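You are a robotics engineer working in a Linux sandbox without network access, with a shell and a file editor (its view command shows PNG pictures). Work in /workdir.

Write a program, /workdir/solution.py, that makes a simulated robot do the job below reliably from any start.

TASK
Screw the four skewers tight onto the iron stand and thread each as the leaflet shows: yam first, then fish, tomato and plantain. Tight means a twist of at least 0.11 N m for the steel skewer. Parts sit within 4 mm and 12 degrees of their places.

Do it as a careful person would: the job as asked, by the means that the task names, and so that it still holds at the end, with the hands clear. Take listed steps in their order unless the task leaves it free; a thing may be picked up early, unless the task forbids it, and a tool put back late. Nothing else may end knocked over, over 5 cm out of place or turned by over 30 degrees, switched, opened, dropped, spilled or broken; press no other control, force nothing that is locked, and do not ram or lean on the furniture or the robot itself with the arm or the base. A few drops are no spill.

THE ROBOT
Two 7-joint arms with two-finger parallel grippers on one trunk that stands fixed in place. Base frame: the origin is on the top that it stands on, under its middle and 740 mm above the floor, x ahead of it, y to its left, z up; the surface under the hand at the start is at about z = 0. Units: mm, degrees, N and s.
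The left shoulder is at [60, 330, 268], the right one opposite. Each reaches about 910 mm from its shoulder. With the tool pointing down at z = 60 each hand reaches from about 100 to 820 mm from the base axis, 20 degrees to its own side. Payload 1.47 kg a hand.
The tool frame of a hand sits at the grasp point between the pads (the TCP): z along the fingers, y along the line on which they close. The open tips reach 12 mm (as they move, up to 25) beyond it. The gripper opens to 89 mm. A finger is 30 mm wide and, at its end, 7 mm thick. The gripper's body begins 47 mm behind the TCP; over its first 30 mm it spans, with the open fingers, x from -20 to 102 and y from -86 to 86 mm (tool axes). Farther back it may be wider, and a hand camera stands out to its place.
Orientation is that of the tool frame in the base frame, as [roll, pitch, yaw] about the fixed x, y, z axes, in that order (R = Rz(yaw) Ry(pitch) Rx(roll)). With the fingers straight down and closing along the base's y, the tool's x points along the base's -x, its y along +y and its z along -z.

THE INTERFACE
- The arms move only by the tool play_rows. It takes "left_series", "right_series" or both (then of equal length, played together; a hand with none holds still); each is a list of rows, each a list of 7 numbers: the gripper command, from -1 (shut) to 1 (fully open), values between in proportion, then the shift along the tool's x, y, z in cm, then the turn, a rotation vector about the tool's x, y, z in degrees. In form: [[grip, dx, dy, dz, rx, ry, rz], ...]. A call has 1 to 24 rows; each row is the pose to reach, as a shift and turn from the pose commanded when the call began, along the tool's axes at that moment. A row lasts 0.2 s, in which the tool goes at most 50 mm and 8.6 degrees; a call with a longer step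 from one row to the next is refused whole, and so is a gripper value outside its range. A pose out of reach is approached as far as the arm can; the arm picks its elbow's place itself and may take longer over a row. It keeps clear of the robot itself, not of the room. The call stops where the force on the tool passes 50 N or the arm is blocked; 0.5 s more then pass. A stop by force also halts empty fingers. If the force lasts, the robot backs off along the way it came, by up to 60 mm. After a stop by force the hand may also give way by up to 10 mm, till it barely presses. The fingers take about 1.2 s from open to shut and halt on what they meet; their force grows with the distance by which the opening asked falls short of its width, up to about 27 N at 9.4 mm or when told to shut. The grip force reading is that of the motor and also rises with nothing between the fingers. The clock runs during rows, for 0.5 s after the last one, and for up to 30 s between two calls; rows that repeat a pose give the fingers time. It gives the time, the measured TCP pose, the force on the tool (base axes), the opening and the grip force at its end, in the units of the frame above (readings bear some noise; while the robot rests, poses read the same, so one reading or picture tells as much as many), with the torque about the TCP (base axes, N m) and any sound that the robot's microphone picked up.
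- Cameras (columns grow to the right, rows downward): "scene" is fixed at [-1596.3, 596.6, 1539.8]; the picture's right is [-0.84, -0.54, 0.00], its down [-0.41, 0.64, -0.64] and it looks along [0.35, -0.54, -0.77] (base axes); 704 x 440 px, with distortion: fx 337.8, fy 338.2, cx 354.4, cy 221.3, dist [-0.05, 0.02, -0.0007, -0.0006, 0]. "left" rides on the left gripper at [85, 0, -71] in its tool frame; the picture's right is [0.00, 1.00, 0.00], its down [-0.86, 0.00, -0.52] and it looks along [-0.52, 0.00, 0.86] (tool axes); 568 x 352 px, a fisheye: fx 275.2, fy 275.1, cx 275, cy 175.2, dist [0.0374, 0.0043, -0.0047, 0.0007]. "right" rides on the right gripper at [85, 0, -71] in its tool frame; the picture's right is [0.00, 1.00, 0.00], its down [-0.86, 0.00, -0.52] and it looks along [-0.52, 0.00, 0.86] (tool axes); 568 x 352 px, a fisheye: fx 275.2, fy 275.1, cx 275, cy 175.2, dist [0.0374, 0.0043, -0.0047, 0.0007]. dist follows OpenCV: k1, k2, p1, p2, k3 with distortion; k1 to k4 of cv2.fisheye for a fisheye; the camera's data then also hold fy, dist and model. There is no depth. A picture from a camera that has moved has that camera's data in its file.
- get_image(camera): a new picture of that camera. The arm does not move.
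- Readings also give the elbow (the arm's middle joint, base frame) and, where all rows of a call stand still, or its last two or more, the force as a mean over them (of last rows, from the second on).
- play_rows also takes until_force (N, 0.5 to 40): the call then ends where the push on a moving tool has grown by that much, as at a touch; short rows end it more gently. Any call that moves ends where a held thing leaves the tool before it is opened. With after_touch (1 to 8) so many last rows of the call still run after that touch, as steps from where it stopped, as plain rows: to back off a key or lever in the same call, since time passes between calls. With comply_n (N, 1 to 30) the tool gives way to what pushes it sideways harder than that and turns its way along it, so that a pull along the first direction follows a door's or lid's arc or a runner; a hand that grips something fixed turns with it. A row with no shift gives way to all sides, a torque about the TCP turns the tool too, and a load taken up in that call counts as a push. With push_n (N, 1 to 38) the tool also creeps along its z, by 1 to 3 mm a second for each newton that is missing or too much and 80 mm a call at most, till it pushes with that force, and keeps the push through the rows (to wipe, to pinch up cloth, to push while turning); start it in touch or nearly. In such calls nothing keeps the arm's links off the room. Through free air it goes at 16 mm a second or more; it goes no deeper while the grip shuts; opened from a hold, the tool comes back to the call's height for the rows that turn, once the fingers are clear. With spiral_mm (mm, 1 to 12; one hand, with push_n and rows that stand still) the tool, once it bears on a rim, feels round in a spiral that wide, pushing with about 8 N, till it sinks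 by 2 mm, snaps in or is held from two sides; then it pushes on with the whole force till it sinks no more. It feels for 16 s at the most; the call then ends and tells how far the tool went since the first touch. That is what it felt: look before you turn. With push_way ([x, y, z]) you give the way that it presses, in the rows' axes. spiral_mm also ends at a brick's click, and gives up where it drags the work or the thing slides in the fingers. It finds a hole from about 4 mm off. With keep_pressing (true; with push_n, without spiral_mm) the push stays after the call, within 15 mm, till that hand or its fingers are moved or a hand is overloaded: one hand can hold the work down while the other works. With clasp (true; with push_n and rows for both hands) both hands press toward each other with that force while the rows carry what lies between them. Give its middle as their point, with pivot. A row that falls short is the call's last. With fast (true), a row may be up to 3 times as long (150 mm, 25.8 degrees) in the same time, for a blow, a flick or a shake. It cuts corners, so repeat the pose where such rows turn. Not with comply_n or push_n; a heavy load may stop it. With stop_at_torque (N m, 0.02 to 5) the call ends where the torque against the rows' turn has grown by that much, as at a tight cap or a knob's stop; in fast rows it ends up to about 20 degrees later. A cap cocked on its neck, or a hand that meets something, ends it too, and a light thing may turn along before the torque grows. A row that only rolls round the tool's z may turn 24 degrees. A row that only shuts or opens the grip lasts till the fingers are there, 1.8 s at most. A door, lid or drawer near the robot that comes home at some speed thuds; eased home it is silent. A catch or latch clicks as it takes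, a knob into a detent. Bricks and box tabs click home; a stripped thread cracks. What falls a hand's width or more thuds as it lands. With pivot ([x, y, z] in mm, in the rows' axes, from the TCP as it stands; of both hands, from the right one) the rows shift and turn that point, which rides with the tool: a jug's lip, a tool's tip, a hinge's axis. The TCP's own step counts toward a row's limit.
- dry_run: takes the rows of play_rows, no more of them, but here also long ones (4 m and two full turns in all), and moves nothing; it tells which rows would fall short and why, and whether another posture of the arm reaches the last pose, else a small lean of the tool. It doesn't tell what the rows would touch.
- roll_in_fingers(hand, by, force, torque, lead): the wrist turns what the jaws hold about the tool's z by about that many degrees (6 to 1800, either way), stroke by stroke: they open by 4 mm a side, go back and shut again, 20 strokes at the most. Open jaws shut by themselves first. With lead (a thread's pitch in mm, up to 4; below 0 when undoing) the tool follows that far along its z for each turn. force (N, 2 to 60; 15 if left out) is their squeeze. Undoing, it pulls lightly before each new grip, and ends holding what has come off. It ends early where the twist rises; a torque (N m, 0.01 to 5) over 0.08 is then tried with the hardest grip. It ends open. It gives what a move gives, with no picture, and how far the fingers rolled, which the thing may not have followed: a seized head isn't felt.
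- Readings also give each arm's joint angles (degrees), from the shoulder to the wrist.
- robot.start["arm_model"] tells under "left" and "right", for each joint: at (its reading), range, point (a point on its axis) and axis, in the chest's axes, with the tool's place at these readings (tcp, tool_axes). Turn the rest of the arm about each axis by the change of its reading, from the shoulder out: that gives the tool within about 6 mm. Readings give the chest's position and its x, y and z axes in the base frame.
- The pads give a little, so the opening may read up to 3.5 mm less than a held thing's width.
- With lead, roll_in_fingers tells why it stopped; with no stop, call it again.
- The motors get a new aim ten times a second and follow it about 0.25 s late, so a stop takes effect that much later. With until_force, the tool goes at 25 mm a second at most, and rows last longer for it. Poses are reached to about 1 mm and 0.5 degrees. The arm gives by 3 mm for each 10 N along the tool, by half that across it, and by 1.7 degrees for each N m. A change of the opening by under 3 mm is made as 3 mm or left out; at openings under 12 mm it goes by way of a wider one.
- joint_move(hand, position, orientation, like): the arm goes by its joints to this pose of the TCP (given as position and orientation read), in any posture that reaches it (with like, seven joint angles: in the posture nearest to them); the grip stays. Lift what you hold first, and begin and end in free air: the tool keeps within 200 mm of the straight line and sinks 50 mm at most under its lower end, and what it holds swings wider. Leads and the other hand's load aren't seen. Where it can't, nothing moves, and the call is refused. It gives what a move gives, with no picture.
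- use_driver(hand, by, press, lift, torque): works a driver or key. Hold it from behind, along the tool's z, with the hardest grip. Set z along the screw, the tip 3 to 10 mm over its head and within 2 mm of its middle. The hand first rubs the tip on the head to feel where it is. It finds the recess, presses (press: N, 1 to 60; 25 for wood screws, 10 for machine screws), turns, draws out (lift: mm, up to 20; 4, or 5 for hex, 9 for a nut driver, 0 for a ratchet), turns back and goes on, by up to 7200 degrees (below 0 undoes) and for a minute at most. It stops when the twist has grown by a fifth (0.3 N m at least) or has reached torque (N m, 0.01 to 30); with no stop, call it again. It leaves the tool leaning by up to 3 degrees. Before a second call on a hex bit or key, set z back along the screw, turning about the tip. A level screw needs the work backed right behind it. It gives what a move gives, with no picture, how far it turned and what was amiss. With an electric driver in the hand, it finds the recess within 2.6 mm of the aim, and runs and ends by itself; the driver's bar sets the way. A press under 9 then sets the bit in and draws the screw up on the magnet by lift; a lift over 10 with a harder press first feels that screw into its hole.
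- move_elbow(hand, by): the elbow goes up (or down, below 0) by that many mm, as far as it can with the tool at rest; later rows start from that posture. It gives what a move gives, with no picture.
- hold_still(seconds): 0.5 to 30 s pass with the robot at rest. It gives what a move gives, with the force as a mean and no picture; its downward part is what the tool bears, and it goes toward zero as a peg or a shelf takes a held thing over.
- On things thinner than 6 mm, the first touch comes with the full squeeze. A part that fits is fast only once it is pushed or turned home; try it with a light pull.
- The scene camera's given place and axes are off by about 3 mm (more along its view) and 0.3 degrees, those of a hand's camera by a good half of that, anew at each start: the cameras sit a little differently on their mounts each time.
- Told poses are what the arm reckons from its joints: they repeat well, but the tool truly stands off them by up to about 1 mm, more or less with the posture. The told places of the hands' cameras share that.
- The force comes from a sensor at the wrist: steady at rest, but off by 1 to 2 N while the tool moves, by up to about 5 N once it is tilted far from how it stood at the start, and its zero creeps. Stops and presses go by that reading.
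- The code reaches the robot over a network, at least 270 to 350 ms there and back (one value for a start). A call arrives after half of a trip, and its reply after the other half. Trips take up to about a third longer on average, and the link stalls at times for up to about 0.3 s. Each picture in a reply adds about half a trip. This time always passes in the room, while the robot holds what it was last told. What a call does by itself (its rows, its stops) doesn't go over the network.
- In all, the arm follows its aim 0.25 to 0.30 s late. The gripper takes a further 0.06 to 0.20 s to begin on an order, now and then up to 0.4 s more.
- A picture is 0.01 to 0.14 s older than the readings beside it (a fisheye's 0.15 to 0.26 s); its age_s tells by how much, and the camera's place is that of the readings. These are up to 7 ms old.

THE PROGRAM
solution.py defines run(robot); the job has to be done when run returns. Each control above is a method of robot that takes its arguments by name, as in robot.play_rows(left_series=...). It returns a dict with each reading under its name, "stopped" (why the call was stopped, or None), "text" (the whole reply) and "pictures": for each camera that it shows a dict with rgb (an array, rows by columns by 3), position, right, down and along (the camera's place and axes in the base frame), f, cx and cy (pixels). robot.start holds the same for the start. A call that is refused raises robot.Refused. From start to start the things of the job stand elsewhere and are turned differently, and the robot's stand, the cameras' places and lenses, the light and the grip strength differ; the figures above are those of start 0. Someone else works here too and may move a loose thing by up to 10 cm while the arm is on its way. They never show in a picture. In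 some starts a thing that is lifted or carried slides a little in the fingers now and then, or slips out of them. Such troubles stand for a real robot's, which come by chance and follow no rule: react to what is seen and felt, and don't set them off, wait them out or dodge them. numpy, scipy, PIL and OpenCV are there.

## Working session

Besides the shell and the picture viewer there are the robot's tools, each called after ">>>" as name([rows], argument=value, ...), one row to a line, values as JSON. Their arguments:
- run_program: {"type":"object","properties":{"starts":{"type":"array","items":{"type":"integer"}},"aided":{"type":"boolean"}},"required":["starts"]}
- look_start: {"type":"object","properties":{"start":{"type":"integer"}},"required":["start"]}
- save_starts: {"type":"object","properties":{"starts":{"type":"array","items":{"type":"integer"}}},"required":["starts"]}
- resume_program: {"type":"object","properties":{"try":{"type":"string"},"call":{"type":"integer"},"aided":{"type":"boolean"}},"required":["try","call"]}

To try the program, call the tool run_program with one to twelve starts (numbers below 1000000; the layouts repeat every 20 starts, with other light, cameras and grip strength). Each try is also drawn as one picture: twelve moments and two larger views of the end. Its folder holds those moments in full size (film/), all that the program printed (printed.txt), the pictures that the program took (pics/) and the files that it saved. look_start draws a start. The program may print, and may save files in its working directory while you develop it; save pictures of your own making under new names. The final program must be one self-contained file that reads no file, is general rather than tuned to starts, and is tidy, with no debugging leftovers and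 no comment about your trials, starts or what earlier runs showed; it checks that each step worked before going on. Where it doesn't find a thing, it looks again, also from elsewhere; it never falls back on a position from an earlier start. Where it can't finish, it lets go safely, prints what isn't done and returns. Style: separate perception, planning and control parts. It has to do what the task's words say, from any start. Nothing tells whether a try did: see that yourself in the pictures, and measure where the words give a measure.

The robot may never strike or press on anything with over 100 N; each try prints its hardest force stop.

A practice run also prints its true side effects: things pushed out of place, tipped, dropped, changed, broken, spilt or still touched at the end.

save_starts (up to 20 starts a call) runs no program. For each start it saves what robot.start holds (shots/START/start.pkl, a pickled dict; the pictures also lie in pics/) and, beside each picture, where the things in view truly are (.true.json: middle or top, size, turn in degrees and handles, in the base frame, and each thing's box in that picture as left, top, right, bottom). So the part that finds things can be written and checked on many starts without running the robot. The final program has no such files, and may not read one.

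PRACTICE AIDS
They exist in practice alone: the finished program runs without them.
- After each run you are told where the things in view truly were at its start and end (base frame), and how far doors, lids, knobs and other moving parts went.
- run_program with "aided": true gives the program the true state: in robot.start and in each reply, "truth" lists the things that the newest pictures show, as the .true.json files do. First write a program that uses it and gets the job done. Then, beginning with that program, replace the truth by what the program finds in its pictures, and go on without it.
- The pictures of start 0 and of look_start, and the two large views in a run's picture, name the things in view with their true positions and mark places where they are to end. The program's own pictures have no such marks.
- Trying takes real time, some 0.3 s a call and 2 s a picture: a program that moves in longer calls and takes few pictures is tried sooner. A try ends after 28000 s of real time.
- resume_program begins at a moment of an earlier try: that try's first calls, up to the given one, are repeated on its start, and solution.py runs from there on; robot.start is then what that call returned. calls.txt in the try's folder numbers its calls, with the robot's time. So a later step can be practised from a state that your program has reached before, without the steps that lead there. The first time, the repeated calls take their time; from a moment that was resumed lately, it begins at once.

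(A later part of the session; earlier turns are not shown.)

>>> run_program(starts=[1035,1150,558,559,560,561,562,563,564,565,566,568], aided=true)

```text
start 1035: the program ran to its end; ended at 1626 s after 914 calls; force stops 0; side effects: none; picture: runs/066_start1035/film.png
truly, at the start (base frame, mm): iron skewer stand middle [326.0, -195.0, 13.0], turned -85.0 degrees; yam chunk middle [259.0, 152.0, 15.0], turned -90.0 degrees; fish chunk middle [248.0, -362.0, 15.0], turned -90.0 degrees; cherry tomato middle [248.0, -428.0, 17.0], turned -90.0 degrees; plantain chunk middle [323.0, 152.0, 14.0], turned -90.0 degrees; yam chunk middle [259.0, 94.0, 15.0], turned -90.0 degrees; fish chunk middle [306.0, -362.0, 15.0], turned -90.0 degrees; cherry tomato middle [306.0, -428.0, 17.0], turned -90.0 degrees; plantain chunk middle [323.0, 94.0, 14.0], turned -90.0 degrees; yam chunk middle [259.0, 36.0, 15.0], turned -90.0 degrees; fish chunk middle [364.0, -362.0, 15.0], turned -90.0 degrees; cherry tomato middle [364.0, -428.0, 17.0], turned -90.0 degrees; plantain chunk middle [323.0, 36.0, 14.0], turned -90.0 degrees; yam chunk middle [259.0, -22.0, 15.0], turned -90.0 degrees; fish chunk middle [422.0, -362.0, 15.0], turned -90.0 degrees; cherry tomato middle [422.0, -428.0, 17.0], turned -90.0 degrees
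truly, at the end (base frame, mm): iron skewer stand middle [326.0, -195.0, 13.0], turned -85.0 degrees; yam chunk middle [362.0, -153.0, 43.0], turned -85.0 degrees; fish chunk middle [361.0, -152.0, 65.0], turned -82.0 degrees; cherry tomato middle [362.0, -152.0, 88.0], turned -85.0 degrees; plantain chunk middle [362.0, -153.0, 110.0], turned -81.0 degrees; yam chunk middle [284.0, -159.0, 43.0], turned -85.0 degrees; fish chunk middle [283.0, -159.0, 65.0], turned -85.0 degrees; cherry tomato middle [284.0, -158.0, 88.0], turned -130.0 degrees; plantain chunk middle [284.0, -160.0, 110.0], turned -86.0 degrees; yam chunk middle [368.0, -231.0, 43.0], turned -86.0 degrees; fish chunk middle [368.0, -231.0, 65.0], turned -86.0 degrees; plantain chunk middle [290.0, -237.0, 110.0], turned -85.0 degrees; yam chunk middle [290.0, -237.0, 43.0], turned -85.0 degrees; fish chunk middle [291.0, -237.0, 65.0], turned -85.0 degrees; cherry tomato middle [290.0, -236.0, 88.0], turned -85.0 degrees; plantain chunk middle [368.0, -231.0, 110.0], turned -29.0 degrees
A part is no longer where it was seen; looking for it again.
Done. The skewers took 0.19, 0.18, 0.20, 0.21 N m.

start 1150: the program ran to its end; ended at 1254 s after 700 calls; force stops 0; side effects: none; picture: runs/066_start1150/film.png
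truly, at the start (base frame, mm): iron skewer stand middle [286.0, -172.0, 13.0], turned 93.0 degrees; yam chunk middle [259.0, 152.0, 15.0], turned -90.0 degrees; fish chunk middle [248.0, -366.0, 15.0], turned -93.0 degrees; cherry tomato middle [244.0, -432.0, 17.0], turned -93.0 degrees; plantain chunk middle [323.0, 152.0, 14.0], turned -90.0 degrees; yam chunk middle [259.0, 94.0, 15.0], turned -90.0 degrees; fish chunk middle [306.0, -369.0, 15.0], turned -93.0 degrees; cherry tomato middle [302.0, -435.0, 17.0], turned -93.0 degrees; plantain chunk middle [323.0, 94.0, 14.0], turned -90.0 degrees; yam chunk middle [259.0, 36.0, 15.0], turned -90.0 degrees; fish chunk middle [363.0, -372.0, 15.0], turned -93.0 degrees; cherry tomato middle [360.0, -438.0, 17.0], turned -93.0 degrees; plantain chunk middle [311.0, 23.0, 14.0], turned -68.0 degrees; yam chunk middle [259.0, -22.0, 15.0], turned -90.0 degrees; fish chunk middle [421.0, -375.0, 15.0], turned -93.0 degrees; cherry tomato middle [418.0, -441.0, 17.0], turned -93.0 degrees
truly, at the end (base frame, mm): iron skewer stand middle [285.0, -172.0, 13.0], turned 92.0 degrees; fish chunk middle [323.0, -132.0, 65.0], turned -87.0 degrees; cherry tomato middle [322.0, -131.0, 88.0], turned -89.0 degrees; plantain chunk middle [244.0, -135.0, 110.0], turned -87.0 degrees; yam chunk middle [248.0, -213.0, 43.0], turned -88.0 degrees; fish chunk middle [245.0, -136.0, 65.0], turned -93.0 degrees; cherry tomato middle [244.0, -135.0, 88.0], turned -94.0 degrees; plantain chunk middle [326.0, -209.0, 110.0], turned -87.0 degrees; yam chunk middle [323.0, -132.0, 43.0], turned -87.0 degrees; fish chunk middle [326.0, -210.0, 65.0], turned -90.0 degrees; plantain chunk middle [248.0, -214.0, 110.0], turned -65.0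 degrees; yam chunk middle [244.0, -135.0, 43.0], turned -92.0 degrees; fish chunk middle [248.0, -213.0, 65.0], turned -84.0 degrees; cherry tomato middle [249.0, -213.0, 88.0], turned -91.0 degrees; plantain chunk middle [322.0, -132.0, 110.0], turned 44.0 degrees; steel skewer middle [322.0, -131.0, 78.0], turned -90.0 degrees
Done. The skewers took 0.20, 0.24, 0.23, 0.20 N m.

start 558: the program ran to its end; ended at 1646 s after 888 calls; force stops 0; side effects: none; picture: runs/066_start558/film.png
truly, at the start (base frame, mm): iron skewer stand middle [316.0, -180.0, 13.0], turned -92.0 degrees; yam chunk middle [259.0, 152.0, 15.0], turned -90.0 degrees; fish chunk middle [248.0, -362.0, 15.0], turned -90.0 degrees; cherry tomato middle [248.0, -428.0, 17.0], turned -90.0 degrees; plantain chunk middle [323.0, 152.0, 14.0], turned -90.0 degrees; yam chunk middle [259.0, 94.0, 15.0], turned -90.0 degrees; fish chunk middle [306.0, -362.0, 15.0], turned -90.0 degrees; cherry tomato middle [306.0, -428.0, 17.0], turned -90.0 degrees; plantain chunk middle [323.0, 94.0, 14.0], turned -90.0 degrees; yam chunk middle [259.0, 36.0, 15.0], turned -90.0 degrees; fish chunk middle [364.0, -362.0, 15.0], turned -90.0 degrees; cherry tomato middle [364.0, -428.0, 17.0], turned -90.0 degrees; plantain chunk middle [323.0, 36.0, 14.0], turned -90.0 degrees; yam chunk middle [259.0, -22.0, 15.0], turned -90.0 degrees; fish chunk middle [422.0, -362.0, 15.0], turned -90.0 degrees; cherry tomato middle [422.0, -428.0, 17.0], turned -90.0 degrees
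truly, at the end (base frame, mm): iron skewer stand middle [315.0, -179.0, 13.0], turned -92.0 degrees; yam chunk middle [278.0, -139.0, 43.0], turned -92.0 degrees; fish chunk middle [278.0, -140.0, 65.0], turned -92.0 degrees; cherry tomato middle [248.0, -428.0, 17.0], turned -90.0 degrees; plantain chunk middle [322.0, 153.0, 14.0], turned -90.0 degrees; yam chunk middle [353.0, -220.0, 43.0], turned -88.0 degrees; fish chunk middle [353.0, -220.0, 65.0], turned -93.0 degrees; cherry tomato middle [278.0, -139.0, 88.0], turned -92.0 degrees; plantain chunk middle [277.0, -139.0, 110.0], turned -91.0 degrees; cherry tomato middle [353.0, -220.0, 88.0], turned -92.0 degrees; plantain chunk middle [276.0, -217.0, 110.0], turned -87.0 degrees; yam chunk middle [356.0, -142.0, 43.0], turned -92.0 degrees; fish chunk middle [435.0, -360.0, 19.0], turned -87.0 degrees; plantain chunk middle [353.0, -220.0, 110.0], turned -107.0 degrees; steel skewer middle [278.0, -139.0, 78.0], turned -90.0 degrees; steel skewer middle [356.0, -142.0, 78.0], turned -22.0 degrees
Setback: the left hand stopped in row 3 (left hand): the held thing left the tool; the commanded pose is now the measured one.
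A skewer has fallen over; standing it up again.
Setback: the right hand stopped in row 5 (right hand): the held thing left the tool; the commanded pose is now the measured one.
Setback: no loose fish is in sight.
Setback: no loose fish is in sight.
Setback: no loose fish is in sight.
Setback: no loose fish is in sight.
Setback: no loose fish is in sight.
Not done: skewer 4 lacks fish, tomato, plantain.

start 559: the program ran to its end; ended at 1379 s after 744 calls; force stops 0; side effects: none; picture: runs/066_start559/film.png
truly, at the start (base frame, mm): iron skewer stand middle [306.0, -198.0, 13.0], turned -97.0 degrees; yam chunk middle [259.0, 152.0, 15.0], turned -90.0 degrees; fish chunk middle [248.0, -362.0, 15.0], turned -90.0 degrees; cherry tomato middle [248.0, -428.0, 17.0], turned -90.0 degrees; plantain chunk middle [323.0, 152.0, 14.0], turned -90.0 degrees; yam chunk middle [259.0, 94.0, 15.0], turned -90.0 degrees; fish chunk middle [306.0, -362.0, 15.0], turned -90.0 degrees; cherry tomato middle [306.0, -428.0, 17.0], turned -90.0 degrees; plantain chunk middle [323.0, 94.0, 14.0], turned -90.0 degrees; yam chunk middle [259.0, 36.0, 15.0], turned -90.0 degrees; fish chunk middle [364.0, -362.0, 15.0], turned -90.0 degrees; cherry tomato middle [364.0, -428.0, 17.0], turned -90.0 degrees; plantain chunk middle [323.0, 36.0, 14.0], turned -90.0 degrees; yam chunk middle [259.0, -22.0, 15.0], turned -90.0 degrees; fish chunk middle [422.0, -362.0, 15.0], turned -90.0 degrees; cherry tomato middle [422.0, -428.0, 17.0], turned -90.0 degrees
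truly, at the end (base frame, mm): iron skewer stand middle [307.0, -197.0, 13.0], turned -97.0 degrees; yam chunk middle [350.0, -164.0, 43.0], turned -95.0 degrees; fish chunk middle [350.0, -164.0, 65.0], turned -95.0 degrees; cherry tomato middle [350.0, -164.0, 88.0], turned -96.0 degrees; plantain chunk middle [350.0, -164.0, 110.0], turned -96.0 degrees; yam chunk middle [273.0, -154.0, 43.0], turned -93.0 degrees; fish chunk middle [273.0, -154.0, 65.0], turned -93.0 degrees; cherry tomato middle [273.0, -154.0, 88.0], turned -98.0 degrees; plantain chunk middle [273.0, -154.0, 110.0], turned -98.0 degrees; yam chunk middle [341.0, -241.0, 43.0], turned -97.0 degrees; fish chunk middle [341.0, -241.0, 65.0], turned -97.0 degrees; plantain chunk middle [341.0, -240.0, 110.0], turned -96.0 degrees; yam chunk middle [263.0, -232.0, 43.0], turned -96.0 degrees; fish chunk middle [263.0, -232.0, 65.0], turned -96.0 degrees; cherry tomato middle [263.0, -232.0, 88.0], turned -91.0 degrees; plantain chunk middle [263.0, -231.0, 110.0], turned -94.0 degrees
Done. The skewers took 0.19, 0.18, 0.18, 0.19 N m.

start 560: the program ran to its end; ended at 1275 s after 729 calls; force stops 0; side effects: none; picture: runs/066_start560/film.png
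truly, at the start (base frame, mm): iron skewer stand middle [247.0, -154.0, 13.0], turned -84.0 degrees; yam chunk middle [209.0, 202.0, 15.0], turned -90.0 degrees; fish chunk middle [198.0, -312.0, 15.0], turned -90.0 degrees; cherry tomato middle [198.0, -378.0, 17.0], turned -90.0 degrees; plantain chunk middle [273.0, 202.0, 14.0], turned -90.0 degrees; yam chunk middle [209.0, 144.0, 15.0], turned -90.0 degrees; fish chunk middle [256.0, -312.0, 15.0], turned -90.0 degrees; cherry tomato middle [256.0, -378.0, 17.0], turned -90.0 degrees; plantain chunk middle [273.0, 144.0, 14.0], turned -90.0 degrees; yam chunk middle [209.0, 86.0, 15.0], turned -90.0 degrees; fish chunk middle [314.0, -312.0, 15.0], turned -90.0 degrees; cherry tomato middle [314.0, -378.0, 17.0], turned -90.0 degrees; plantain chunk middle [273.0, 86.0, 14.0], turned -90.0 degrees; yam chunk middle [209.0, 28.0, 15.0], turned -90.0 degrees; fish chunk middle [372.0, -312.0, 15.0], turned -90.0 degrees; cherry tomato middle [372.0, -378.0, 17.0], turned -90.0 degrees
truly, at the end (base frame, mm): iron skewer stand middle [247.0, -153.0, 13.0], turned -84.0 degrees; yam chunk middle [204.0, -118.0, 43.0], turned -84.0 degrees; fish chunk middle [282.0, -110.0, 65.0], turned -84.0 degrees; cherry tomato middle [281.0, -110.0, 88.0], turned -84.0 degrees; plantain chunk middle [204.0, -119.0, 110.0], turned -84.0 degrees; yam chunk middle [282.0, -110.0, 43.0], turned -84.0 degrees; fish chunk middle [204.0, -118.0, 65.0], turned -83.0 degrees; cherry tomato middle [203.0, -119.0, 88.0], turned -84.0 degrees; plantain chunk middle [290.0, -188.0, 110.0], turned -85.0 degrees; plantain chunk middle [212.0, -195.0, 110.0], turned -85.0 degrees; yam chunk middle [212.0, -195.0, 43.0], turned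 -82.0 degrees; fish chunk middle [212.0, -197.0, 65.0], turned -84.0 degrees; cherry tomato middle [213.0, -196.0, 88.0], turned -83.0 degrees; plantain chunk middle [282.0, -110.0, 110.0], turned -43.0 degrees; steel skewer middle [281.0, -110.0, 78.0], turned -89.0 degrees; steel skewer middle [204.0, -118.0, 78.0], turned -90.0 degrees
Setback: the fingers closed on no yam.
Done. The skewers took 0.24, 0.26, 0.22, 0.24 N m.

start 561: the program ran to its end; ended at 1223 s after 689 calls; force stops 0; side effects: none; picture: runs/066_start561/film.png
truly, at the start (base frame, mm): iron skewer stand middle [351.0, -168.0, 13.0], turned -90.0 degrees; yam chunk middle [259.0, 152.0, 15.0], turned -90.0 degrees; fish chunk middle [248.0, -362.0, 15.0], turned -90.0 degrees; cherry tomato middle [248.0, -428.0, 17.0], turned -90.0 degrees; plantain chunk middle [323.0, 152.0, 14.0], turned -90.0 degrees; yam chunk middle [259.0, 94.0, 15.0], turned -90.0 degrees; fish chunk middle [306.0, -362.0, 15.0], turned -90.0 degrees; cherry tomato middle [306.0, -428.0, 17.0], turned -90.0 degrees; plantain chunk middle [323.0, 94.0, 14.0], turned -90.0 degrees; yam chunk middle [259.0, 36.0, 15.0], turned -90.0 degrees; fish chunk middle [364.0, -362.0, 15.0], turned -90.0 degrees; cherry tomato middle [364.0, -428.0, 17.0], turned -90.0 degrees; plantain chunk middle [323.0, 36.0, 14.0], turned -90.0 degrees; yam chunk middle [259.0, -22.0, 15.0], turned -90.0 degrees; fish chunk middle [422.0, -362.0, 15.0], turned -90.0 degrees; cherry tomato middle [422.0, -428.0, 17.0], turned -90.0 degrees
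truly, at the end (base frame, mm): iron skewer stand middle [350.0, -168.0, 13.0], turned -89.0 degrees; yam chunk middle [389.0, -129.0, 43.0], turned -89.0 degrees; fish chunk middle [389.0, -128.0, 65.0], turned -89.0 degrees; cherry tomato middle [389.0, -128.0, 88.0], turned -89.0 degrees; plantain chunk middle [311.0, -130.0, 110.0], turned -89.0 degrees; plantain chunk middle [390.0, -207.0, 110.0], turned -89.0 degrees; yam chunk middle [389.0, -206.0, 43.0], turned -87.0 degrees; fish chunk middle [389.0, -206.0, 65.0], turned -88.0 degrees; cherry tomato middle [390.0, -206.0, 88.0], turned -89.0 degrees; plantain chunk middle [312.0, -207.0, 110.0], turned -84.0 degrees; yam chunk middle [312.0, -207.0, 43.0], turned -90.0 degrees; fish chunk middle [311.0, -207.0, 65.0], turned -89.0 degrees; cherry tomato middle [312.0, -207.0, 88.0], turned -89.0 degrees; plantain chunk middle [388.0, -128.0, 110.0], turned -134.0 degrees; steel skewer middle [389.0, -128.0, 78.0], turned -89.0 degrees; steel skewer middle [311.0, -129.0, 78.0], turned -90.0 degrees
Done. The skewers took 0.20, 0.24, 0.21, 0.24 N m.

start 562: the program ran to its end; ended at 1259 s after 713 calls; force stops 0; side effects: none; picture: runs/066_start562/film.png
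truly, at the start (base frame, mm): iron skewer stand middle [306.0, -188.0, 13.0], turned -87.0 degrees; yam chunk middle [259.0, 152.0, 15.0], turned -90.0 degrees; fish chunk middle [246.0, -359.0, 15.0], turned -86.0 degrees; cherry tomato middle [251.0, -425.0, 17.0], turned -86.0 degrees; plantain chunk middle [323.0, 152.0, 14.0], turned -90.0 degrees; yam chunk middle [259.0, 94.0, 15.0], turned -90.0 degrees; fish chunk middle [304.0, -355.0, 15.0], turned -86.0 degrees; cherry tomato middle [309.0, -421.0, 17.0], turned -86.0 degrees; plantain chunk middle [323.0, 94.0, 14.0], turned -90.0 degrees; yam chunk middle [259.0, 36.0, 15.0], turned -90.0 degrees; fish chunk middle [362.0, -351.0, 15.0], turned -86.0 degrees; cherry tomato middle [367.0, -416.0, 17.0], turned -86.0 degrees; plantain chunk middle [341.0, 34.0, 14.0], turned 171.0 degrees; yam chunk middle [259.0, -22.0, 15.0], turned -90.0 degrees; fish chunk middle [420.0, -346.0, 15.0], turned -86.0 degrees; cherry tomato middle [425.0, -412.0, 17.0], turned -86.0 degrees
truly, at the end (base frame, mm): iron skewer stand middle [306.0, -186.0, 13.0], turned -87.0 degrees; yam chunk middle [265.0, -149.0, 43.0], turned -87.0 degrees; fish chunk middle [342.0, -145.0, 65.0], turned -88.0 degrees; cherry tomato middle [343.0, -146.0, 88.0], turned -83.0 degrees; plantain chunk middle [343.0, -145.0, 110.0], turned -86.0 degrees; yam chunk middle [342.0, -145.0, 43.0], turned -88.0 degrees; fish chunk middle [264.0, -149.0, 65.0], turned -93.0 degrees; cherry tomato middle [265.0, -149.0, 88.0], turned -83.0 degrees; plantain chunk middle [265.0, -149.0, 110.0], turned -87.0 degrees; yam chunk middle [346.0, -224.0, 43.0], turned -87.0 degrees; fish chunk middle [346.0, -224.0, 65.0], turned -87.0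 degrees; plantain chunk middle [268.0, -228.0, 110.0], turned 172.0 degrees; yam chunk middle [268.0, -227.0, 43.0], turned -88.0 degrees; fish chunk middle [268.0, -226.0, 65.0], turned -92.0 degrees; cherry tomato middle [268.0, -227.0, 88.0], turned -82.0 degrees; plantain chunk middle [347.0, -223.0, 110.0], turned -73.0 degrees
Done. The skewers took 0.20, 0.18, 0.20, 0.23 N m.

start 563: the program ran to its end; ended at 1257 s after 695 calls; force stops 0; side effects: none; picture: runs/066_start563/film.png
truly, at the start (base frame, mm): iron skewer stand middle [302.0, -120.0, 13.0], turned -91.0 degrees; yam chunk middle [259.0, 202.0, 15.0], turned -90.0 degrees; fish chunk middle [252.0, -303.0, 15.0], turned -98.0 degrees; cherry tomato middle [243.0, -368.0, 17.0], turned -98.0 degrees; plantain chunk middle [323.0, 202.0, 14.0], turned -90.0 degrees; yam chunk middle [259.0, 144.0, 15.0], turned -90.0 degrees; fish chunk middle [310.0, -311.0, 15.0], turned -98.0 degrees; cherry tomato middle [300.0, -376.0, 17.0], turned -98.0 degrees; plantain chunk middle [323.0, 144.0, 14.0], turned -90.0 degrees; yam chunk middle [259.0, 86.0, 15.0], turned -90.0 degrees; fish chunk middle [367.0, -319.0, 15.0], turned -98.0 degrees; cherry tomato middle [358.0, -384.0, 17.0], turned -98.0 degrees; plantain chunk middle [323.0, 86.0, 14.0], turned -90.0 degrees; yam chunk middle [259.0, 28.0, 15.0], turned -90.0 degrees; fish chunk middle [424.0, -327.0, 15.0], turned -98.0 degrees; cherry tomato middle [415.0, -392.0, 17.0], turned -98.0 degrees
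truly, at the end (base frame, mm): iron skewer stand middle [302.0, -120.0, 13.0], turned -91.0 degrees; fish chunk middle [342.0, -82.0, 65.0], turned -94.0 degrees; cherry tomato middle [342.0, -82.0, 88.0], turned -100.0 degrees; plantain chunk middle [264.0, -81.0, 110.0], turned -91.0 degrees; yam chunk middle [341.0, -159.0, 43.0], turned -87.0 degrees; plantain chunk middle [341.0, -159.0, 110.0], turned -90.0 degrees; yam chunk middle [263.0, -158.0, 43.0], turned -90.0 degrees; fish chunk middle [340.0, -158.0, 65.0], turned -89.0 degrees; cherry tomato middle [341.0, -159.0, 88.0], turned -99.0 degrees; plantain chunk middle [263.0, -158.0, 110.0], turned -90.0 degrees; yam chunk middle [342.0, -80.0, 43.0], turned -95.0 degrees; fish chunk middle [263.0, -158.0, 65.0], turned -90.0 degrees; cherry tomato middle [263.0, -158.0, 88.0], turned -99.0 degrees; plantain chunk middle [341.0, -81.0, 110.0], turned 135.0 degrees; steel skewer middle [342.0, -81.0, 78.0], turned -90.0 degrees; steel skewer middle [264.0, -80.0, 78.0], turned -90.0 degrees
Setback: the fingers closed on no fish.
Done. The skewers took 0.28, 0.25, 0.23, 0.30 N m.

start 564: the program ran to its end; ended at 1223 s after 665 calls; force stops 0; side effects: none; picture: runs/066_start564/film.png
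truly, at the start (base frame, mm): iron skewer stand middle [306.0, -184.0, 13.0], turned -97.0 degrees; yam chunk middle [259.0, 152.0, 15.0], turned -90.0 degrees; fish chunk middle [248.0, -362.0, 15.0], turned -90.0 degrees; cherry tomato middle [248.0, -428.0, 17.0], turned -90.0 degrees; plantain chunk middle [323.0, 152.0, 14.0], turned -90.0 degrees; yam chunk middle [259.0, 94.0, 15.0], turned -90.0 degrees; fish chunk middle [306.0, -362.0, 15.0], turned -90.0 degrees; cherry tomato middle [306.0, -428.0, 17.0], turned -90.0 degrees; plantain chunk middle [337.0, 97.0, 14.0], turned -18.0 degrees; yam chunk middle [259.0, 36.0, 15.0], turned -90.0 degrees; fish chunk middle [364.0, -362.0, 15.0], turned -90.0 degrees; cherry tomato middle [364.0, -428.0, 17.0], turned -90.0 degrees; plantain chunk middle [323.0, 36.0, 14.0], turned -90.0 degrees; yam chunk middle [259.0, -22.0, 15.0], turned -90.0 degrees; fish chunk middle [422.0, -362.0, 15.0], turned -90.0 degrees; cherry tomato middle [422.0, -428.0, 17.0], turned -90.0 degrees
truly, at the end (base frame, mm): iron skewer stand middle [306.0, -184.0, 13.0], turned -97.0 degrees; yam chunk middle [349.0, -151.0, 43.0], turned -97.0 degrees; fish chunk middle [348.0, -150.0, 65.0], turned -98.0 degrees; cherry tomato middle [349.0, -150.0, 88.0], turned -97.0 degrees; plantain chunk middle [272.0, -141.0, 110.0], turned -96.0 degrees; yam chunk middle [272.0, -140.0, 43.0], turned -98.0 degrees; fish chunk middle [272.0, -141.0, 65.0], turned -101.0 degrees; cherry tomato middle [271.0, -140.0, 88.0], turned -97.0 degrees; plantain chunk middle [339.0, -228.0, 110.0], turned -25.0 degrees; yam chunk middle [340.0, -227.0, 43.0], turned -97.0 degrees; fish chunk middle [340.0, -228.0, 65.0], turned -102.0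 degrees; plantain chunk middle [262.0, -219.0, 110.0], turned -96.0 degrees; yam chunk middle [263.0, -218.0, 43.0], turned -97.0 degrees; fish chunk middle [263.0, -218.0, 65.0], turned -93.0 degrees; cherry tomato middle [262.0, -218.0, 88.0], turned -97.0 degrees; plantain chunk middle [348.0, -150.0, 110.0], turned -52.0 degrees
Done. The skewers took 0.23, 0.22, 0.21, 0.25 N m.

start 565: the program ran to its end; ended at 1272 s after 702 calls; force stops 0; side effects: none; picture: runs/066_start565/film.png
truly, at the start (base frame, mm): iron skewer stand middle [324.0, -194.0, 13.0], turned -81.0 degrees; yam chunk middle [257.0, 154.0, 15.0], turned -89.0 degrees; fish chunk middle [251.0, -360.0, 15.0], turned -98.0 degrees; cherry tomato middle [242.0, -426.0, 17.0], turned -98.0 degrees; plantain chunk middle [321.0, 155.0, 14.0], turned -89.0 degrees; yam chunk middle [258.0, 96.0, 15.0], turned -89.0 degrees; fish chunk middle [309.0, -368.0, 15.0], turned -98.0 degrees; cherry tomato middle [300.0, -434.0, 17.0], turned -98.0 degrees; plantain chunk middle [322.0, 97.0, 14.0], turned -89.0 degrees; yam chunk middle [260.0, 38.0, 15.0], turned -89.0 degrees; fish chunk middle [366.0, -376.0, 15.0], turned -98.0 degrees; cherry tomato middle [357.0, -442.0, 17.0], turned -98.0 degrees; plantain chunk middle [341.0, 40.0, 14.0], turned 29.0 degrees; yam chunk middle [261.0, -20.0, 15.0], turned -89.0 degrees; fish chunk middle [424.0, -384.0, 15.0], turned -98.0 degrees; cherry tomato middle [415.0, -450.0, 17.0], turned -98.0 degrees
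truly, at the end (base frame, mm): iron skewer stand middle [324.0, -193.0, 13.0], turned -82.0 degrees; yam chunk middle [356.0, -149.0, 43.0], turned -84.0 degrees; fish chunk middle [356.0, -149.0, 65.0], turned -84.0 degrees; cherry tomato middle [356.0, -150.0, 88.0], turned -91.0 degrees; plantain chunk middle [356.0, -150.0, 110.0], turned -81.0 degrees; yam chunk middle [280.0, -159.0, 43.0], turned -82.0 degrees; fish chunk middle [280.0, -159.0, 65.0], turned -83.0 degrees; cherry tomato middle [280.0, -160.0, 88.0], turned -91.0 degrees; plantain chunk middle [280.0, -159.0, 110.0], turned -81.0 degrees; yam chunk middle [367.0, -227.0, 43.0], turned -85.0 degrees; plantain chunk middle [290.0, -237.0, 110.0], turned 42.0 degrees; yam chunk middle [290.0, -236.0, 43.0], turned -79.0 degrees; fish chunk middle [290.0, -236.0, 65.0], turned -79.0 degrees; cherry tomato middle [291.0, -236.0, 88.0], turned -92.0 degrees; plantain chunk middle [367.0, -227.0, 110.0], turned 43.0 degrees; steel skewer middle [357.0, -149.0, 78.0], turned -89.0 degrees
Done. The skewers took 0.21, 0.23, 0.24, 0.22 N m.

start 566: the program ran to its end; ended at 1289 s after 707 calls; force stops 0; side effects: none; picture: runs/066_start566/film.png
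truly, at the start (base frame, mm): iron skewer stand middle [298.0, -204.0, 13.0], turned -90.0 degrees; yam chunk middle [259.0, 152.0, 15.0], turned -90.0 degrees; fish chunk middle [248.0, -362.0, 15.0], turned -90.0 degrees; cherry tomato middle [248.0, -428.0, 17.0], turned -90.0 degrees; plantain chunk middle [323.0, 152.0, 14.0], turned -90.0 degrees; yam chunk middle [259.0, 94.0, 15.0], turned -90.0 degrees; fish chunk middle [306.0, -362.0, 15.0], turned -90.0 degrees; cherry tomato middle [306.0, -428.0, 17.0], turned -90.0 degrees; plantain chunk middle [323.0, 94.0, 14.0], turned -90.0 degrees; yam chunk middle [259.0, 36.0, 15.0], turned -90.0 degrees; fish chunk middle [364.0, -362.0, 15.0], turned -90.0 degrees; cherry tomato middle [364.0, -428.0, 17.0], turned -90.0 degrees; plantain chunk middle [323.0, 36.0, 14.0], turned -90.0 degrees; yam chunk middle [259.0, -22.0, 15.0], turned -90.0 degrees; fish chunk middle [422.0, -362.0, 15.0], turned -90.0 degrees; cherry tomato middle [422.0, -428.0, 17.0], turned -90.0 degrees
truly, at the end (base frame, mm): iron skewer stand middle [298.0, -204.0, 13.0], turned -90.0 degrees; yam chunk middle [338.0, -165.0, 43.0], turned -90.0 degrees; fish chunk middle [337.0, -165.0, 65.0], turned -92.0 degrees; cherry tomato middle [338.0, -165.0, 88.0], turned -91.0 degrees; plantain chunk middle [260.0, -165.0, 110.0], turned -90.0 degrees; yam chunk middle [260.0, -165.0, 43.0], turned -91.0 degrees; fish chunk middle [337.0, -243.0, 65.0], turned -89.0 degrees; cherry tomato middle [260.0, -164.0, 88.0], turned -91.0 degrees; plantain chunk middle [337.0, -243.0, 110.0], turned -89.0 degrees; yam chunk middle [337.0, -243.0, 43.0], turned -90.0 degrees; fish chunk middle [260.0, -165.0, 65.0], turned -92.0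 degrees; plantain chunk middle [260.0, -242.0, 110.0], turned -90.0 degrees; yam chunk middle [260.0, -242.0, 43.0], turned -90.0 degrees; fish chunk middle [259.0, -242.0, 65.0], turned -87.0 degrees; cherry tomato middle [260.0, -242.0, 88.0], turned -96.0 degrees; plantain chunk middle [337.0, -165.0, 110.0], turned -166.0 degrees
Setback: the fingers closed on no yam.
Done. The skewers took 0.18, 0.20, 0.22, 0.17 N m.

start 568: the program ran to its end; ended at 1311 s after 744 calls; force stops 0; side effects: none; picture: runs/066_start568/film.png
truly, at the start (base frame, mm): iron skewer stand middle [309.0, -191.0, 13.0], turned -96.0 degrees; yam chunk middle [262.0, 157.0, 15.0], turned -94.0 degrees; fish chunk middle [248.0, -362.0, 15.0], turned -90.0 degrees; cherry tomato middle [248.0, -428.0, 17.0], turned -90.0 degrees; plantain chunk middle [326.0, 152.0, 14.0], turned -94.0 degrees; yam chunk middle [258.0, 99.0, 15.0], turned -94.0 degrees; fish chunk middle [306.0, -362.0, 15.0], turned -90.0 degrees; cherry tomato middle [306.0, -428.0, 17.0], turned -90.0 degrees; plantain chunk middle [322.0, 94.0, 14.0], turned -94.0 degrees; yam chunk middle [253.0, 41.0, 15.0], turned -94.0 degrees; fish chunk middle [364.0, -362.0, 15.0], turned -90.0 degrees; cherry tomato middle [364.0, -428.0, 17.0], turned -90.0 degrees; plantain chunk middle [317.0, 37.0, 14.0], turned -94.0 degrees; yam chunk middle [249.0, -16.0, 15.0], turned -94.0 degrees; fish chunk middle [422.0, -362.0, 15.0], turned -90.0 degrees; cherry tomato middle [422.0, -428.0, 17.0], turned -90.0 degrees
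truly, at the end (base frame, mm): iron skewer stand middle [309.0, -190.0, 13.0], turned -96.0 degrees; yam chunk middle [351.0, -156.0, 43.0], turned -97.0 degrees; fish chunk middle [351.0, -155.0, 65.0], turned -97.0 degrees; cherry tomato middle [352.0, -155.0, 88.0], turned -97.0 degrees; plantain chunk middle [352.0, -155.0, 110.0], turned -101.0 degrees; yam chunk middle [275.0, -147.0, 43.0], turned -98.0 degrees; fish chunk middle [275.0, -147.0, 65.0], turned -98.0 degrees; cherry tomato middle [274.0, -147.0, 88.0], turned -96.0 degrees; plantain chunk middle [343.0, -233.0, 110.0], turned -101.0 degrees; yam chunk middle [343.0, -233.0, 43.0], turned -97.0 degrees; fish chunk middle [343.0, -233.0, 65.0], turned -97.0 degrees; cherry tomato middle [343.0, -232.0, 88.0], turned -97.0 degrees; plantain chunk middle [266.0, -225.0, 110.0], turned -101.0 degrees; yam chunk middle [266.0, -224.0, 43.0], turned -97.0 degrees; fish chunk middle [266.0, -225.0, 65.0], turned -95.0 degrees; cherry tomato middle [266.0, -225.0, 88.0], turned -96.0 degrees
Done. The skewers took 0.20, 0.23, 0.27, 0.21 N m.
```

```bash
cd /workdir; ls; ls runs | tail -20; wc -l src/*.py; tail -60 runs/066_start558/log.txt
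```

```text
build.sh
dev
pics
runs
shots
solution.py
src
start0
060_start555
060_start556
060_start557
061_start547
062_start547
063_start547
064_start547
065_start547
066_start1035
066_start1150
066_start558
066_start559
066_start560
066_start561
066_start562
066_start563
066_start564
066_start565
066_start566
066_start568
  100 src/p0_head.py
  158 src/p1_view.py
  128 src/p2_stand.py
  224 src/p3_parts.py
  238 src/p4_plan.py
  167 src/p5_hand.py
  732 src/p6_job.py
 1747 total
1442.5 #773 move_elbow left [  6. -18.  39. 129.  12.  65. -52.] [328.4, 30.4, 240.4]
1442.5 #773 TEXT left hand out of reach, approached as far as the arm can: row 1
1453.1 #778 sight_stand (right) -> None [ 314.9 -179.2] -1.75 err [-0.1 -0.2] 0.2
1458.8 #781 confirm (right, tomato@[ 421.2 -427.4]/0 q2.00) -> True 
1464.9 #784 step 26.3 gap 28.4 sq 4.1
1464.9 #784 grip_piece (right, Grip(tomato@[ 421.2 -427.4]/0 q2.00 -90 lean 0 open 43)) -> None pos [ 421.4 -427.6   31.3] F [-0.5  0.  -0.7] gap 28.4 sq 4.1 q [   2    6  -16  149    4   26 -108]
1466.2 #786 hole_in_hand (right, tomato@[ 421.2 -427.4]/0 q2.00) -> [ 0.1 -0.   1.3] pos [ 421.4 -427.6   31.3] F [-0.8  0.1 -0.7] gap 28.4 sq 4.6 q [   2    6  -16  149    4   26 -108]
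1471.9 #789 stand_is_in_place (right, view) -> True 
1471.9 #789 slide_of_held ([ 0.1 -0.   1.3], (0, 4, 8, 12)) -> -0.10 
1478.2 #791 lower_over_tip (right, tomato, [ 0.1 -0.   1.2], 103.70) -> True pos [ 275.2 -216.8  104.4] F [-0.8  0.3 -0.6] gap 28.4 sq 4.4 q [ 17 -37  13 171  11  46 -68]
1481.6 #794 shows_on_skewer (tomato, [ 274.9 -216.9], 101.00) -> 0.91 
1481.6 #794 sits_on_skewer (right, 2, tomato) -> True 
1486.6 #797 confirm (right, tomato@[ 363.  -427.2]/0 q1.99) -> True 
1492.5 #800 step 26.3 gap 27.9 sq 5.3
1492.5 #800 grip_piece (right, Grip(tomato@[ 363.  -427.2]/0 q1.99 -90 lean 0 open 43)) -> None pos [ 363.1 -427.7   31.4] F [-0.5  0.4 -0.5] gap 27.9 sq 5.3 q [   2   -3  -21  160   -3   23 -106]
1493.8 #802 hole_in_hand (right, tomato@[ 363.  -427.2]/0 q1.99) -> [ 0.4 -0.   1.4] pos [ 363.1 -427.7   31.4] F [-0.5  0.6 -0.2] gap 27.9 sq 5.8 q [   2   -3  -21  160   -3   23 -106]
1498.8 #805 stand_is_in_place (right, view) -> True 
1498.8 #805 slide_of_held ([ 0.4 -0.   1.4], (0, 4, 8, 12)) -> -0.45 
1505.1 #807 lower_over_tip (right, tomato, [ 0.4 -0.   0.9], 103.45) -> True pos [ 352.7 -220.   103.4] F [-0.3 -0.1 -0.7] gap 27.9 sq 5.6 q [ 13 -18   8 158   4  40 -70]
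1508.4 #810 shows_on_skewer (tomato, [ 352.6 -219.3], 101.00) -> 0.93 
1508.4 #810 sits_on_skewer (right, 3, tomato) -> True 
1513.3 #813 confirm (right, tomato@[ 305.2 -427.4]/0 q1.99) -> True 
1519.3 #816 step 26.3 gap 28.4 sq 3.7
1519.3 #816 grip_piece (right, Grip(tomato@[ 305.2 -427.4]/0 q1.99 -90 lean 0 open 43)) -> None pos [ 305.4 -427.2   31.5] F [-0.6  0.  -1. ] gap 28.4 sq 3.7 q [  -1  -14  -25  170  -15   23 -101]
1520.7 #818 hole_in_hand (right, tomato@[ 305.2 -427.4]/0 q1.99) -> [-0.3 -0.   1.5] pos [ 305.4 -427.2   31.5] F [-0.6  0.3 -1. ] gap 28.4 sq 3.4 q [  -1  -14  -25  170  -15   23 -101]
1526.3 #821 stand_is_in_place (right, view) -> True 
1526.3 #821 slide_of_held ([-0.3 -0.   1.5], (0, 4, 8, 12)) -> -0.01 
1532.6 #823 lower_over_tip (right, tomato, [-0.3 -0.   1.5], 103.99) -> True pos [ 277.5 -138.7  104.6] F [-0.4  0.4 -1.1] gap 28.4 sq 4.0 q [ 20 -26  24 162  15  43 -58]
1536.1 #826 shows_on_skewer (tomato, [ 277.3 -139.2], 101.00) -> 0.88 
1536.1 #826 sits_on_skewer (right, 1, tomato) -> True 
1550.2 #832 sight_stand (left) -> None [ 316.4 -179.3] -1.50 err [ 1.4 -0.3] 0.5
1556.0 #835 confirm (left, plantain@[323.1  37. ]/0 q1.95) -> True 
1563.8 #839 step 30.0 gap 31.9 sq 5.5
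1563.8 #839 grip_piece (left, Grip(plantain@[323.1  37. ]/0 q1.95 90 lean 0 open 47)) -> None pos [323.3  37.2  31.2] F [-0.4  1.2 -0.4] gap 31.9 sq 5.5 q [ 28   9  20 145  -7  27 -37]
1565.1 #841 hole_in_hand (left, plantain@[323.1  37. ]/0 q1.95) -> [0.1 0.  7.2] pos [323.3  37.2  31.2] F [-0.4  1.2 -0.4] gap 31.9 sq 4.9 q [ 28   9  20 145  -7  27 -37]
1570.6 #844 stand_is_in_place (left, view) -> True 
1570.6 #844 slide_of_held ([0.1 0.  7.2], (0, 4, 8, 12)) -> 0.56 
1577.3 #847 lower_over_tip (left, plantain, [0.1 0.  7.8], 130.26) -> True pos [ 275.9 -217.1  130.1] F [-0.5  0.8 -1.1] gap 31.7 sq 4.4 q [ 45  31  28  95 -17  58 -12]
1580.4 #850 shows_on_skewer (plantain, [ 276.5 -217.1], 121.00) -> 0.99 
1580.4 #850 sits_on_skewer (left, 2, plantain) -> True 
1585.2 #853 confirm (left, plantain@[323.3 -21. ]/0 q1.96) -> True 
1593.0 #857 step 30.0 gap 31.7 sq 4.9
1593.0 #857 grip_piece (left, Grip(plantain@[323.3 -21. ]/0 q1.96 105 lean 0 open 47)) -> None pos [323.2 -20.4  30.8] F [-0.3  1.  -0.4] gap 31.7 sq 4.9 q [ 30  16  22 135 -13  30 -13]
1594.3 #859 hole_in_hand (left, plantain@[323.3 -21. ]/0 q1.96) -> [0.4 0.  6.8] pos [323.1 -20.4  30.8] F [-0.3  0.9 -0.4] gap 31.7 sq 5.2 q [ 30  16  22 135 -13  30 -13]
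1599.2 #862 stand_is_in_place (left, view) -> True 
1599.2 #862 slide_of_held ([0.4 0.  6.8], (0, 4, 8, 12)) -> 0.10 
1606.0 #865 lower_over_tip (left, plantain, [0.4 0.  6.9], 129.40) -> True pos [ 353.3 -218.8  129.3] F [-0.1  1.  -1.1] gap 31.7 sq 4.9 q [ 42  38  27  85 -18  62 -19]
1609.3 #868 shows_on_skewer (plantain, [ 354.3 -219.2], 121.00) -> 0.97 
1609.3 #868 sits_on_skewer (left, 3, plantain) -> True 
1615.6 #871 confirm (left, plantain@[322.9  95. ]/0 q1.94) -> True 
1623.0 #875 step 30.0 gap 31.9 sq 4.3
1623.0 #875 grip_piece (left, Grip(plantain@[322.9  95. ]/0 q1.94 90 lean 0 open 47)) -> None pos [323.   95.3  30.9] F [-0.8  1.  -0.8] gap 31.9 sq 4.3 q [ 19   3  22 153  -3  24 -46]
1624.4 #877 hole_in_hand (left, plantain@[322.9  95. ]/0 q1.94) -> [0.2 0.  6.9] pos [323.   95.3  30.9] F [-0.6  1.  -0.8] gap 31.9 sq 4.2 q [ 19   3  22 153  -3  24 -46]
1629.7 #880 stand_is_in_place (left, view) -> True 
1629.7 #880 slide_of_held ([0.2 0.  6.9], (0, 4, 8, 12)) -> -0.35 
1636.3 #883 lower_over_tip (left, plantain, [0.2 0.  6.6], 129.05) -> True pos [ 278.2 -139.4  128.3] F [-0.3  1.1 -1.1] gap 31.9 sq 4.3 q [ 33  19  34 114 -13  51 -17]
1639.3 #886 shows_on_skewer (plantain, [ 278.6 -139.4], 121.00) -> 1.00 
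1639.3 #886 sits_on_skewer (left, 1, plantain) -> True 
1645.5 #888 PRINT Not done: skewer 4 lacks fish, tomato, plantain.
1645.5 #888 END cpu 43
```

```bash
cd /workdir; grep -n "fish" runs/066_start558/log.txt | tail -50 | cut -c1-260; ls runs/066_start558 runs/066_start558/pics | head -30
```

```text
5:  57.0 #30 first_look () -> None 20: (fish@[ 247.3 -361.7]/6 q1.35, fish@[ 305.4 -361.7]/3 q1.56, fish@[ 363.3 -361.9]/0 q1.58, fish@[ 421.6 -362.4]/0 q1.60, plantain@[323.   36.5]/0 q1.83, plantain@[323.1  94.1]/0 q1.94, plantain@[323.2 -21.9]/0 q1.90, plan
29: 368.4 #188 survey (right) -> None 17: (fish@[ 247.3 -361.4]/0 q1.36, fish@[ 305.6 -361.5]/-3 q1.54, fish@[ 363.6 -361.5]/0 q1.58, fish@[ 421.6 -361.9]/0 q1.58, plantain@[323.   36.5]/0 q1.83, plantain@[323.1  94.1]/0 q1.94, plantain@[323.2 -21.9]/0 q1.90, 
30: 378.4 #193 survey (left) -> None 17: (fish@[ 247.3 -361.4]/0 q1.36, fish@[ 305.6 -361.5]/-3 q1.54, fish@[ 363.6 -361.5]/0 q1.58, fish@[ 421.6 -361.9]/0 q1.58, plantain@[322.5  36.8]/0 q1.82, plantain@[322.5 -21.6]/0 q1.91, plantain@[322.6  94.9]/0 q1.94, p
41: 544.3 #275 survey (left) -> None 16: (fish@[ 247.3 -361.4]/0 q1.36, fish@[ 305.6 -361.5]/-3 q1.54, fish@[ 363.6 -361.5]/0 q1.58, fish@[ 421.6 -361.9]/0 q1.58, plantain@[321.8 152.7]/0 q1.90, plantain@[321.9  36.9]/0 q1.93, plantain@[322.1  95.1]/0 q1.94, p
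103: 943.7 #471 confirm (right, fish@[ 421.4 -361.6]/3 q1.55) -> True 
106: 953.7 #476 grip_piece (right, Grip(fish@[ 421.4 -361.6]/3 q1.55 -87 lean 0 open 43)) -> None pos [ 420.9 -362.4   30.6] F [-0.4  0.  -1.1] gap 28.8 sq 3.5 q [  19    4  -23  151    4   25 -101]
107: 955.0 #478 hole_in_hand (right, fish@[ 421.4 -361.6]/3 q1.55) -> [0.9 0.  5.6] pos [ 420.9 -362.4   30.6] F [-0.5 -0.1 -0.8] gap 28.8 sq 2.9 q [  19    4  -23  151    4   25 -101]
110: 966.6 #486 survey (right) -> None 11: (fish@[ 247.2 -361.6]/0 q1.32, fish@[ 305.2 -361.6]/0 q1.55, fish@[ 363.3 -361.9]/-3 q1.55, plantain@[321.8 152.7]/0 q1.90, plantain@[321.9  36.9]/0 q1.93, plantain@[322.1  95.1]/0 q1.94, plantain@[322.4 -21.4]/0 q1.9
111: 977.2 #491 survey (left) -> None 11: (fish@[ 247.2 -361.6]/0 q1.32, fish@[ 305.2 -361.6]/0 q1.55, fish@[ 363.3 -361.9]/-3 q1.55, plantain@[322.7  95. ]/0 q1.94, plantain@[322.9 153.3]/0 q1.87, plantain@[323.1  36.7]/0 q1.84, plantain@[323.1 -21.7]/0 q1.91
112: 985.4 #495 confirm (right, fish@[ 363.6 -361.6]/-3 q1.49) -> True 
115: 992.8 #499 grip_piece (right, Grip(fish@[ 363.6 -361.6]/-3 q1.49 -93 lean 0 open 43)) -> None pos [ 363.6 -362.    31.4] F [-0.4  0.1 -0.6] gap 28.4 sq 5.1 q [ 19  -6 -26 162  -7  23 -88]
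116: 994.1 #501 hole_in_hand (right, fish@[ 363.6 -361.6]/-3 q1.49) -> [ 0.4 -0.   6.4] pos [ 363.6 -362.    31.4] F [-0.4 -0.1 -0.6] gap 28.4 sq 5.9 q [ 19  -6 -26 162  -7  23 -88]
119:1005.4 #506 lower_over_tip (right, fish, [0.4 0.  6.5], 97.00) -> True pos [ 274.8 -217.8   96.6] F [-0.5  0.5 -0.7] gap 28.4 sq 5.1 q [ 27 -35   1 172   0  44 -60]
120:1010.2 #510 shows_on_skewer (fish, [ 274.7 -216.9], 75.00) -> 0.99 
121:1010.2 #510 sits_on_skewer (right, 2, fish) -> True 
122:1012.2 #512 sight_spin (right, 2) -> -4.00 true yam  0 fish 0
123:1016.7 #515 confirm (right, fish@[ 305.4 -361.8]/-3 q1.59) -> True 
126:1024.3 #519 grip_piece (right, Grip(fish@[ 305.4 -361.8]/-3 q1.59 -93 lean 0 open 43)) -> None pos [ 305.4 -362.4   31.4] F [-0.5  0.1 -0.5] gap 28.8 sq 4.1 q [ 14 -18 -28 173 -21  24 -81]
127:1025.6 #521 hole_in_hand (right, fish@[ 305.4 -361.8]/-3 q1.59) -> [ 0.4 -0.   6.4] pos [ 305.4 -362.4   31.4] F [-0.3  0.4 -0.2] gap 28.8 sq 3.4 q [ 14 -18 -28 173 -21  24 -81]
130:1036.8 #526 lower_over_tip (right, fish, [ 0.4 -0.   6.3], 97.00) -> True pos [ 352.6 -220.2   97.1] F [-0.2  0.2 -1. ] gap 28.8 sq 3.7 q [ 27 -17  -7 159  -3  39 -65]
131:1041.8 #530 shows_on_skewer (fish, [ 352.4 -219.6], 75.00) -> 1.00 
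132:1041.8 #530 sits_on_skewer (right, 3, fish) -> True 
133:1044.0 #532 sight_spin (right, 3) -> -2.00 true yam  4 fish -1
134:1049.8 #535 confirm (right, fish@[ 247.7 -361.7]/-3 q1.62) -> True 
136:1057.5 #539 grip_piece (right, Grip(fish@[ 247.7 -361.7]/-3 q1.62 -183 lean -12 open 43)) -> None pos [ 251.4 -361.5   33.9] F [-1.   0.3 -1.1] gap 31.7 sq 4.6 q [ -5 -21  -4 174  -4  39  -2]
138:1067.1 #544 move_aside (right, Grip(fish@[ 247.7 -361.7]/-3 q1.62 -183 lean -12 open 43)) -> None 
139:1072.5 #547 confirm (right, fish@[ 305.7 -361.1]/-3 q1.58) -> True 
142:1080.1 #551 grip_piece (right, Grip(fish@[ 305.7 -361.1]/-3 q1.58 -93 lean 0 open 43)) -> None pos [ 305.7 -361.9   31.5] F [-0.4  0.1 -0.3] gap 28.4 sq 3.3 q [ 16 -18 -30 173 -22  24 -79]
143:1081.4 #553 hole_in_hand (right, fish@[ 305.7 -361.1]/-3 q1.58) -> [ 0.6 -0.   6.5] pos [ 305.7 -361.9   31.5] F [-0.4  0.1 -0.5] gap 28.4 sq 3.3 q [ 16 -18 -30 173 -22  24 -79]
146:1093.1 #558 lower_over_tip (right, fish, [ 0.6 -0.   6.3], 97.00) -> True pos [ 277.  -140.    97.3] F [-0.5  0.2 -1.2] gap 28.4 sq 3.1 q [ 35 -23   7 163   4  40 -50]
147:1098.1 #562 shows_on_skewer (fish, [ 277.4 -139.2], 75.00) -> 0.99 
148:1098.1 #562 sits_on_skewer (right, 1, fish) -> True 
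149:1100.2 #564 sight_spin (right, 1) -> -1.00 true yam  0 fish 0
156:1153.8 #597 PRINT Setback: no loose fish is in sight.
163:1220.2 #638 PRINT Setback: no loose fish is in sight.
170:1287.1 #679 PRINT Setback: no loose fish is in sight.
177:1353.5 #720 PRINT Setback: no loose fish is in sight.
184:1420.3 #761 PRINT Setback: no loose fish is in sight.
245:1645.5 #888 PRINT Not done: skewer 4 lacks fish, tomato, plantain.
runs/066_start558:
calls.txt
film
film.png
log.txt
meta.json
pics
printed.txt
solution.py

runs/066_start558/pics:
000_left.json
000_left.png
000_right.json
000_right.png
000_scene.json
000_scene.png
005_right.json
005_right.png
008_right.json
008_right.png
010_right.json
010_right.png
013_right.json
013_right.png
015_right.json
015_right.png
018_right.json
018_right.png
020_right.json
```

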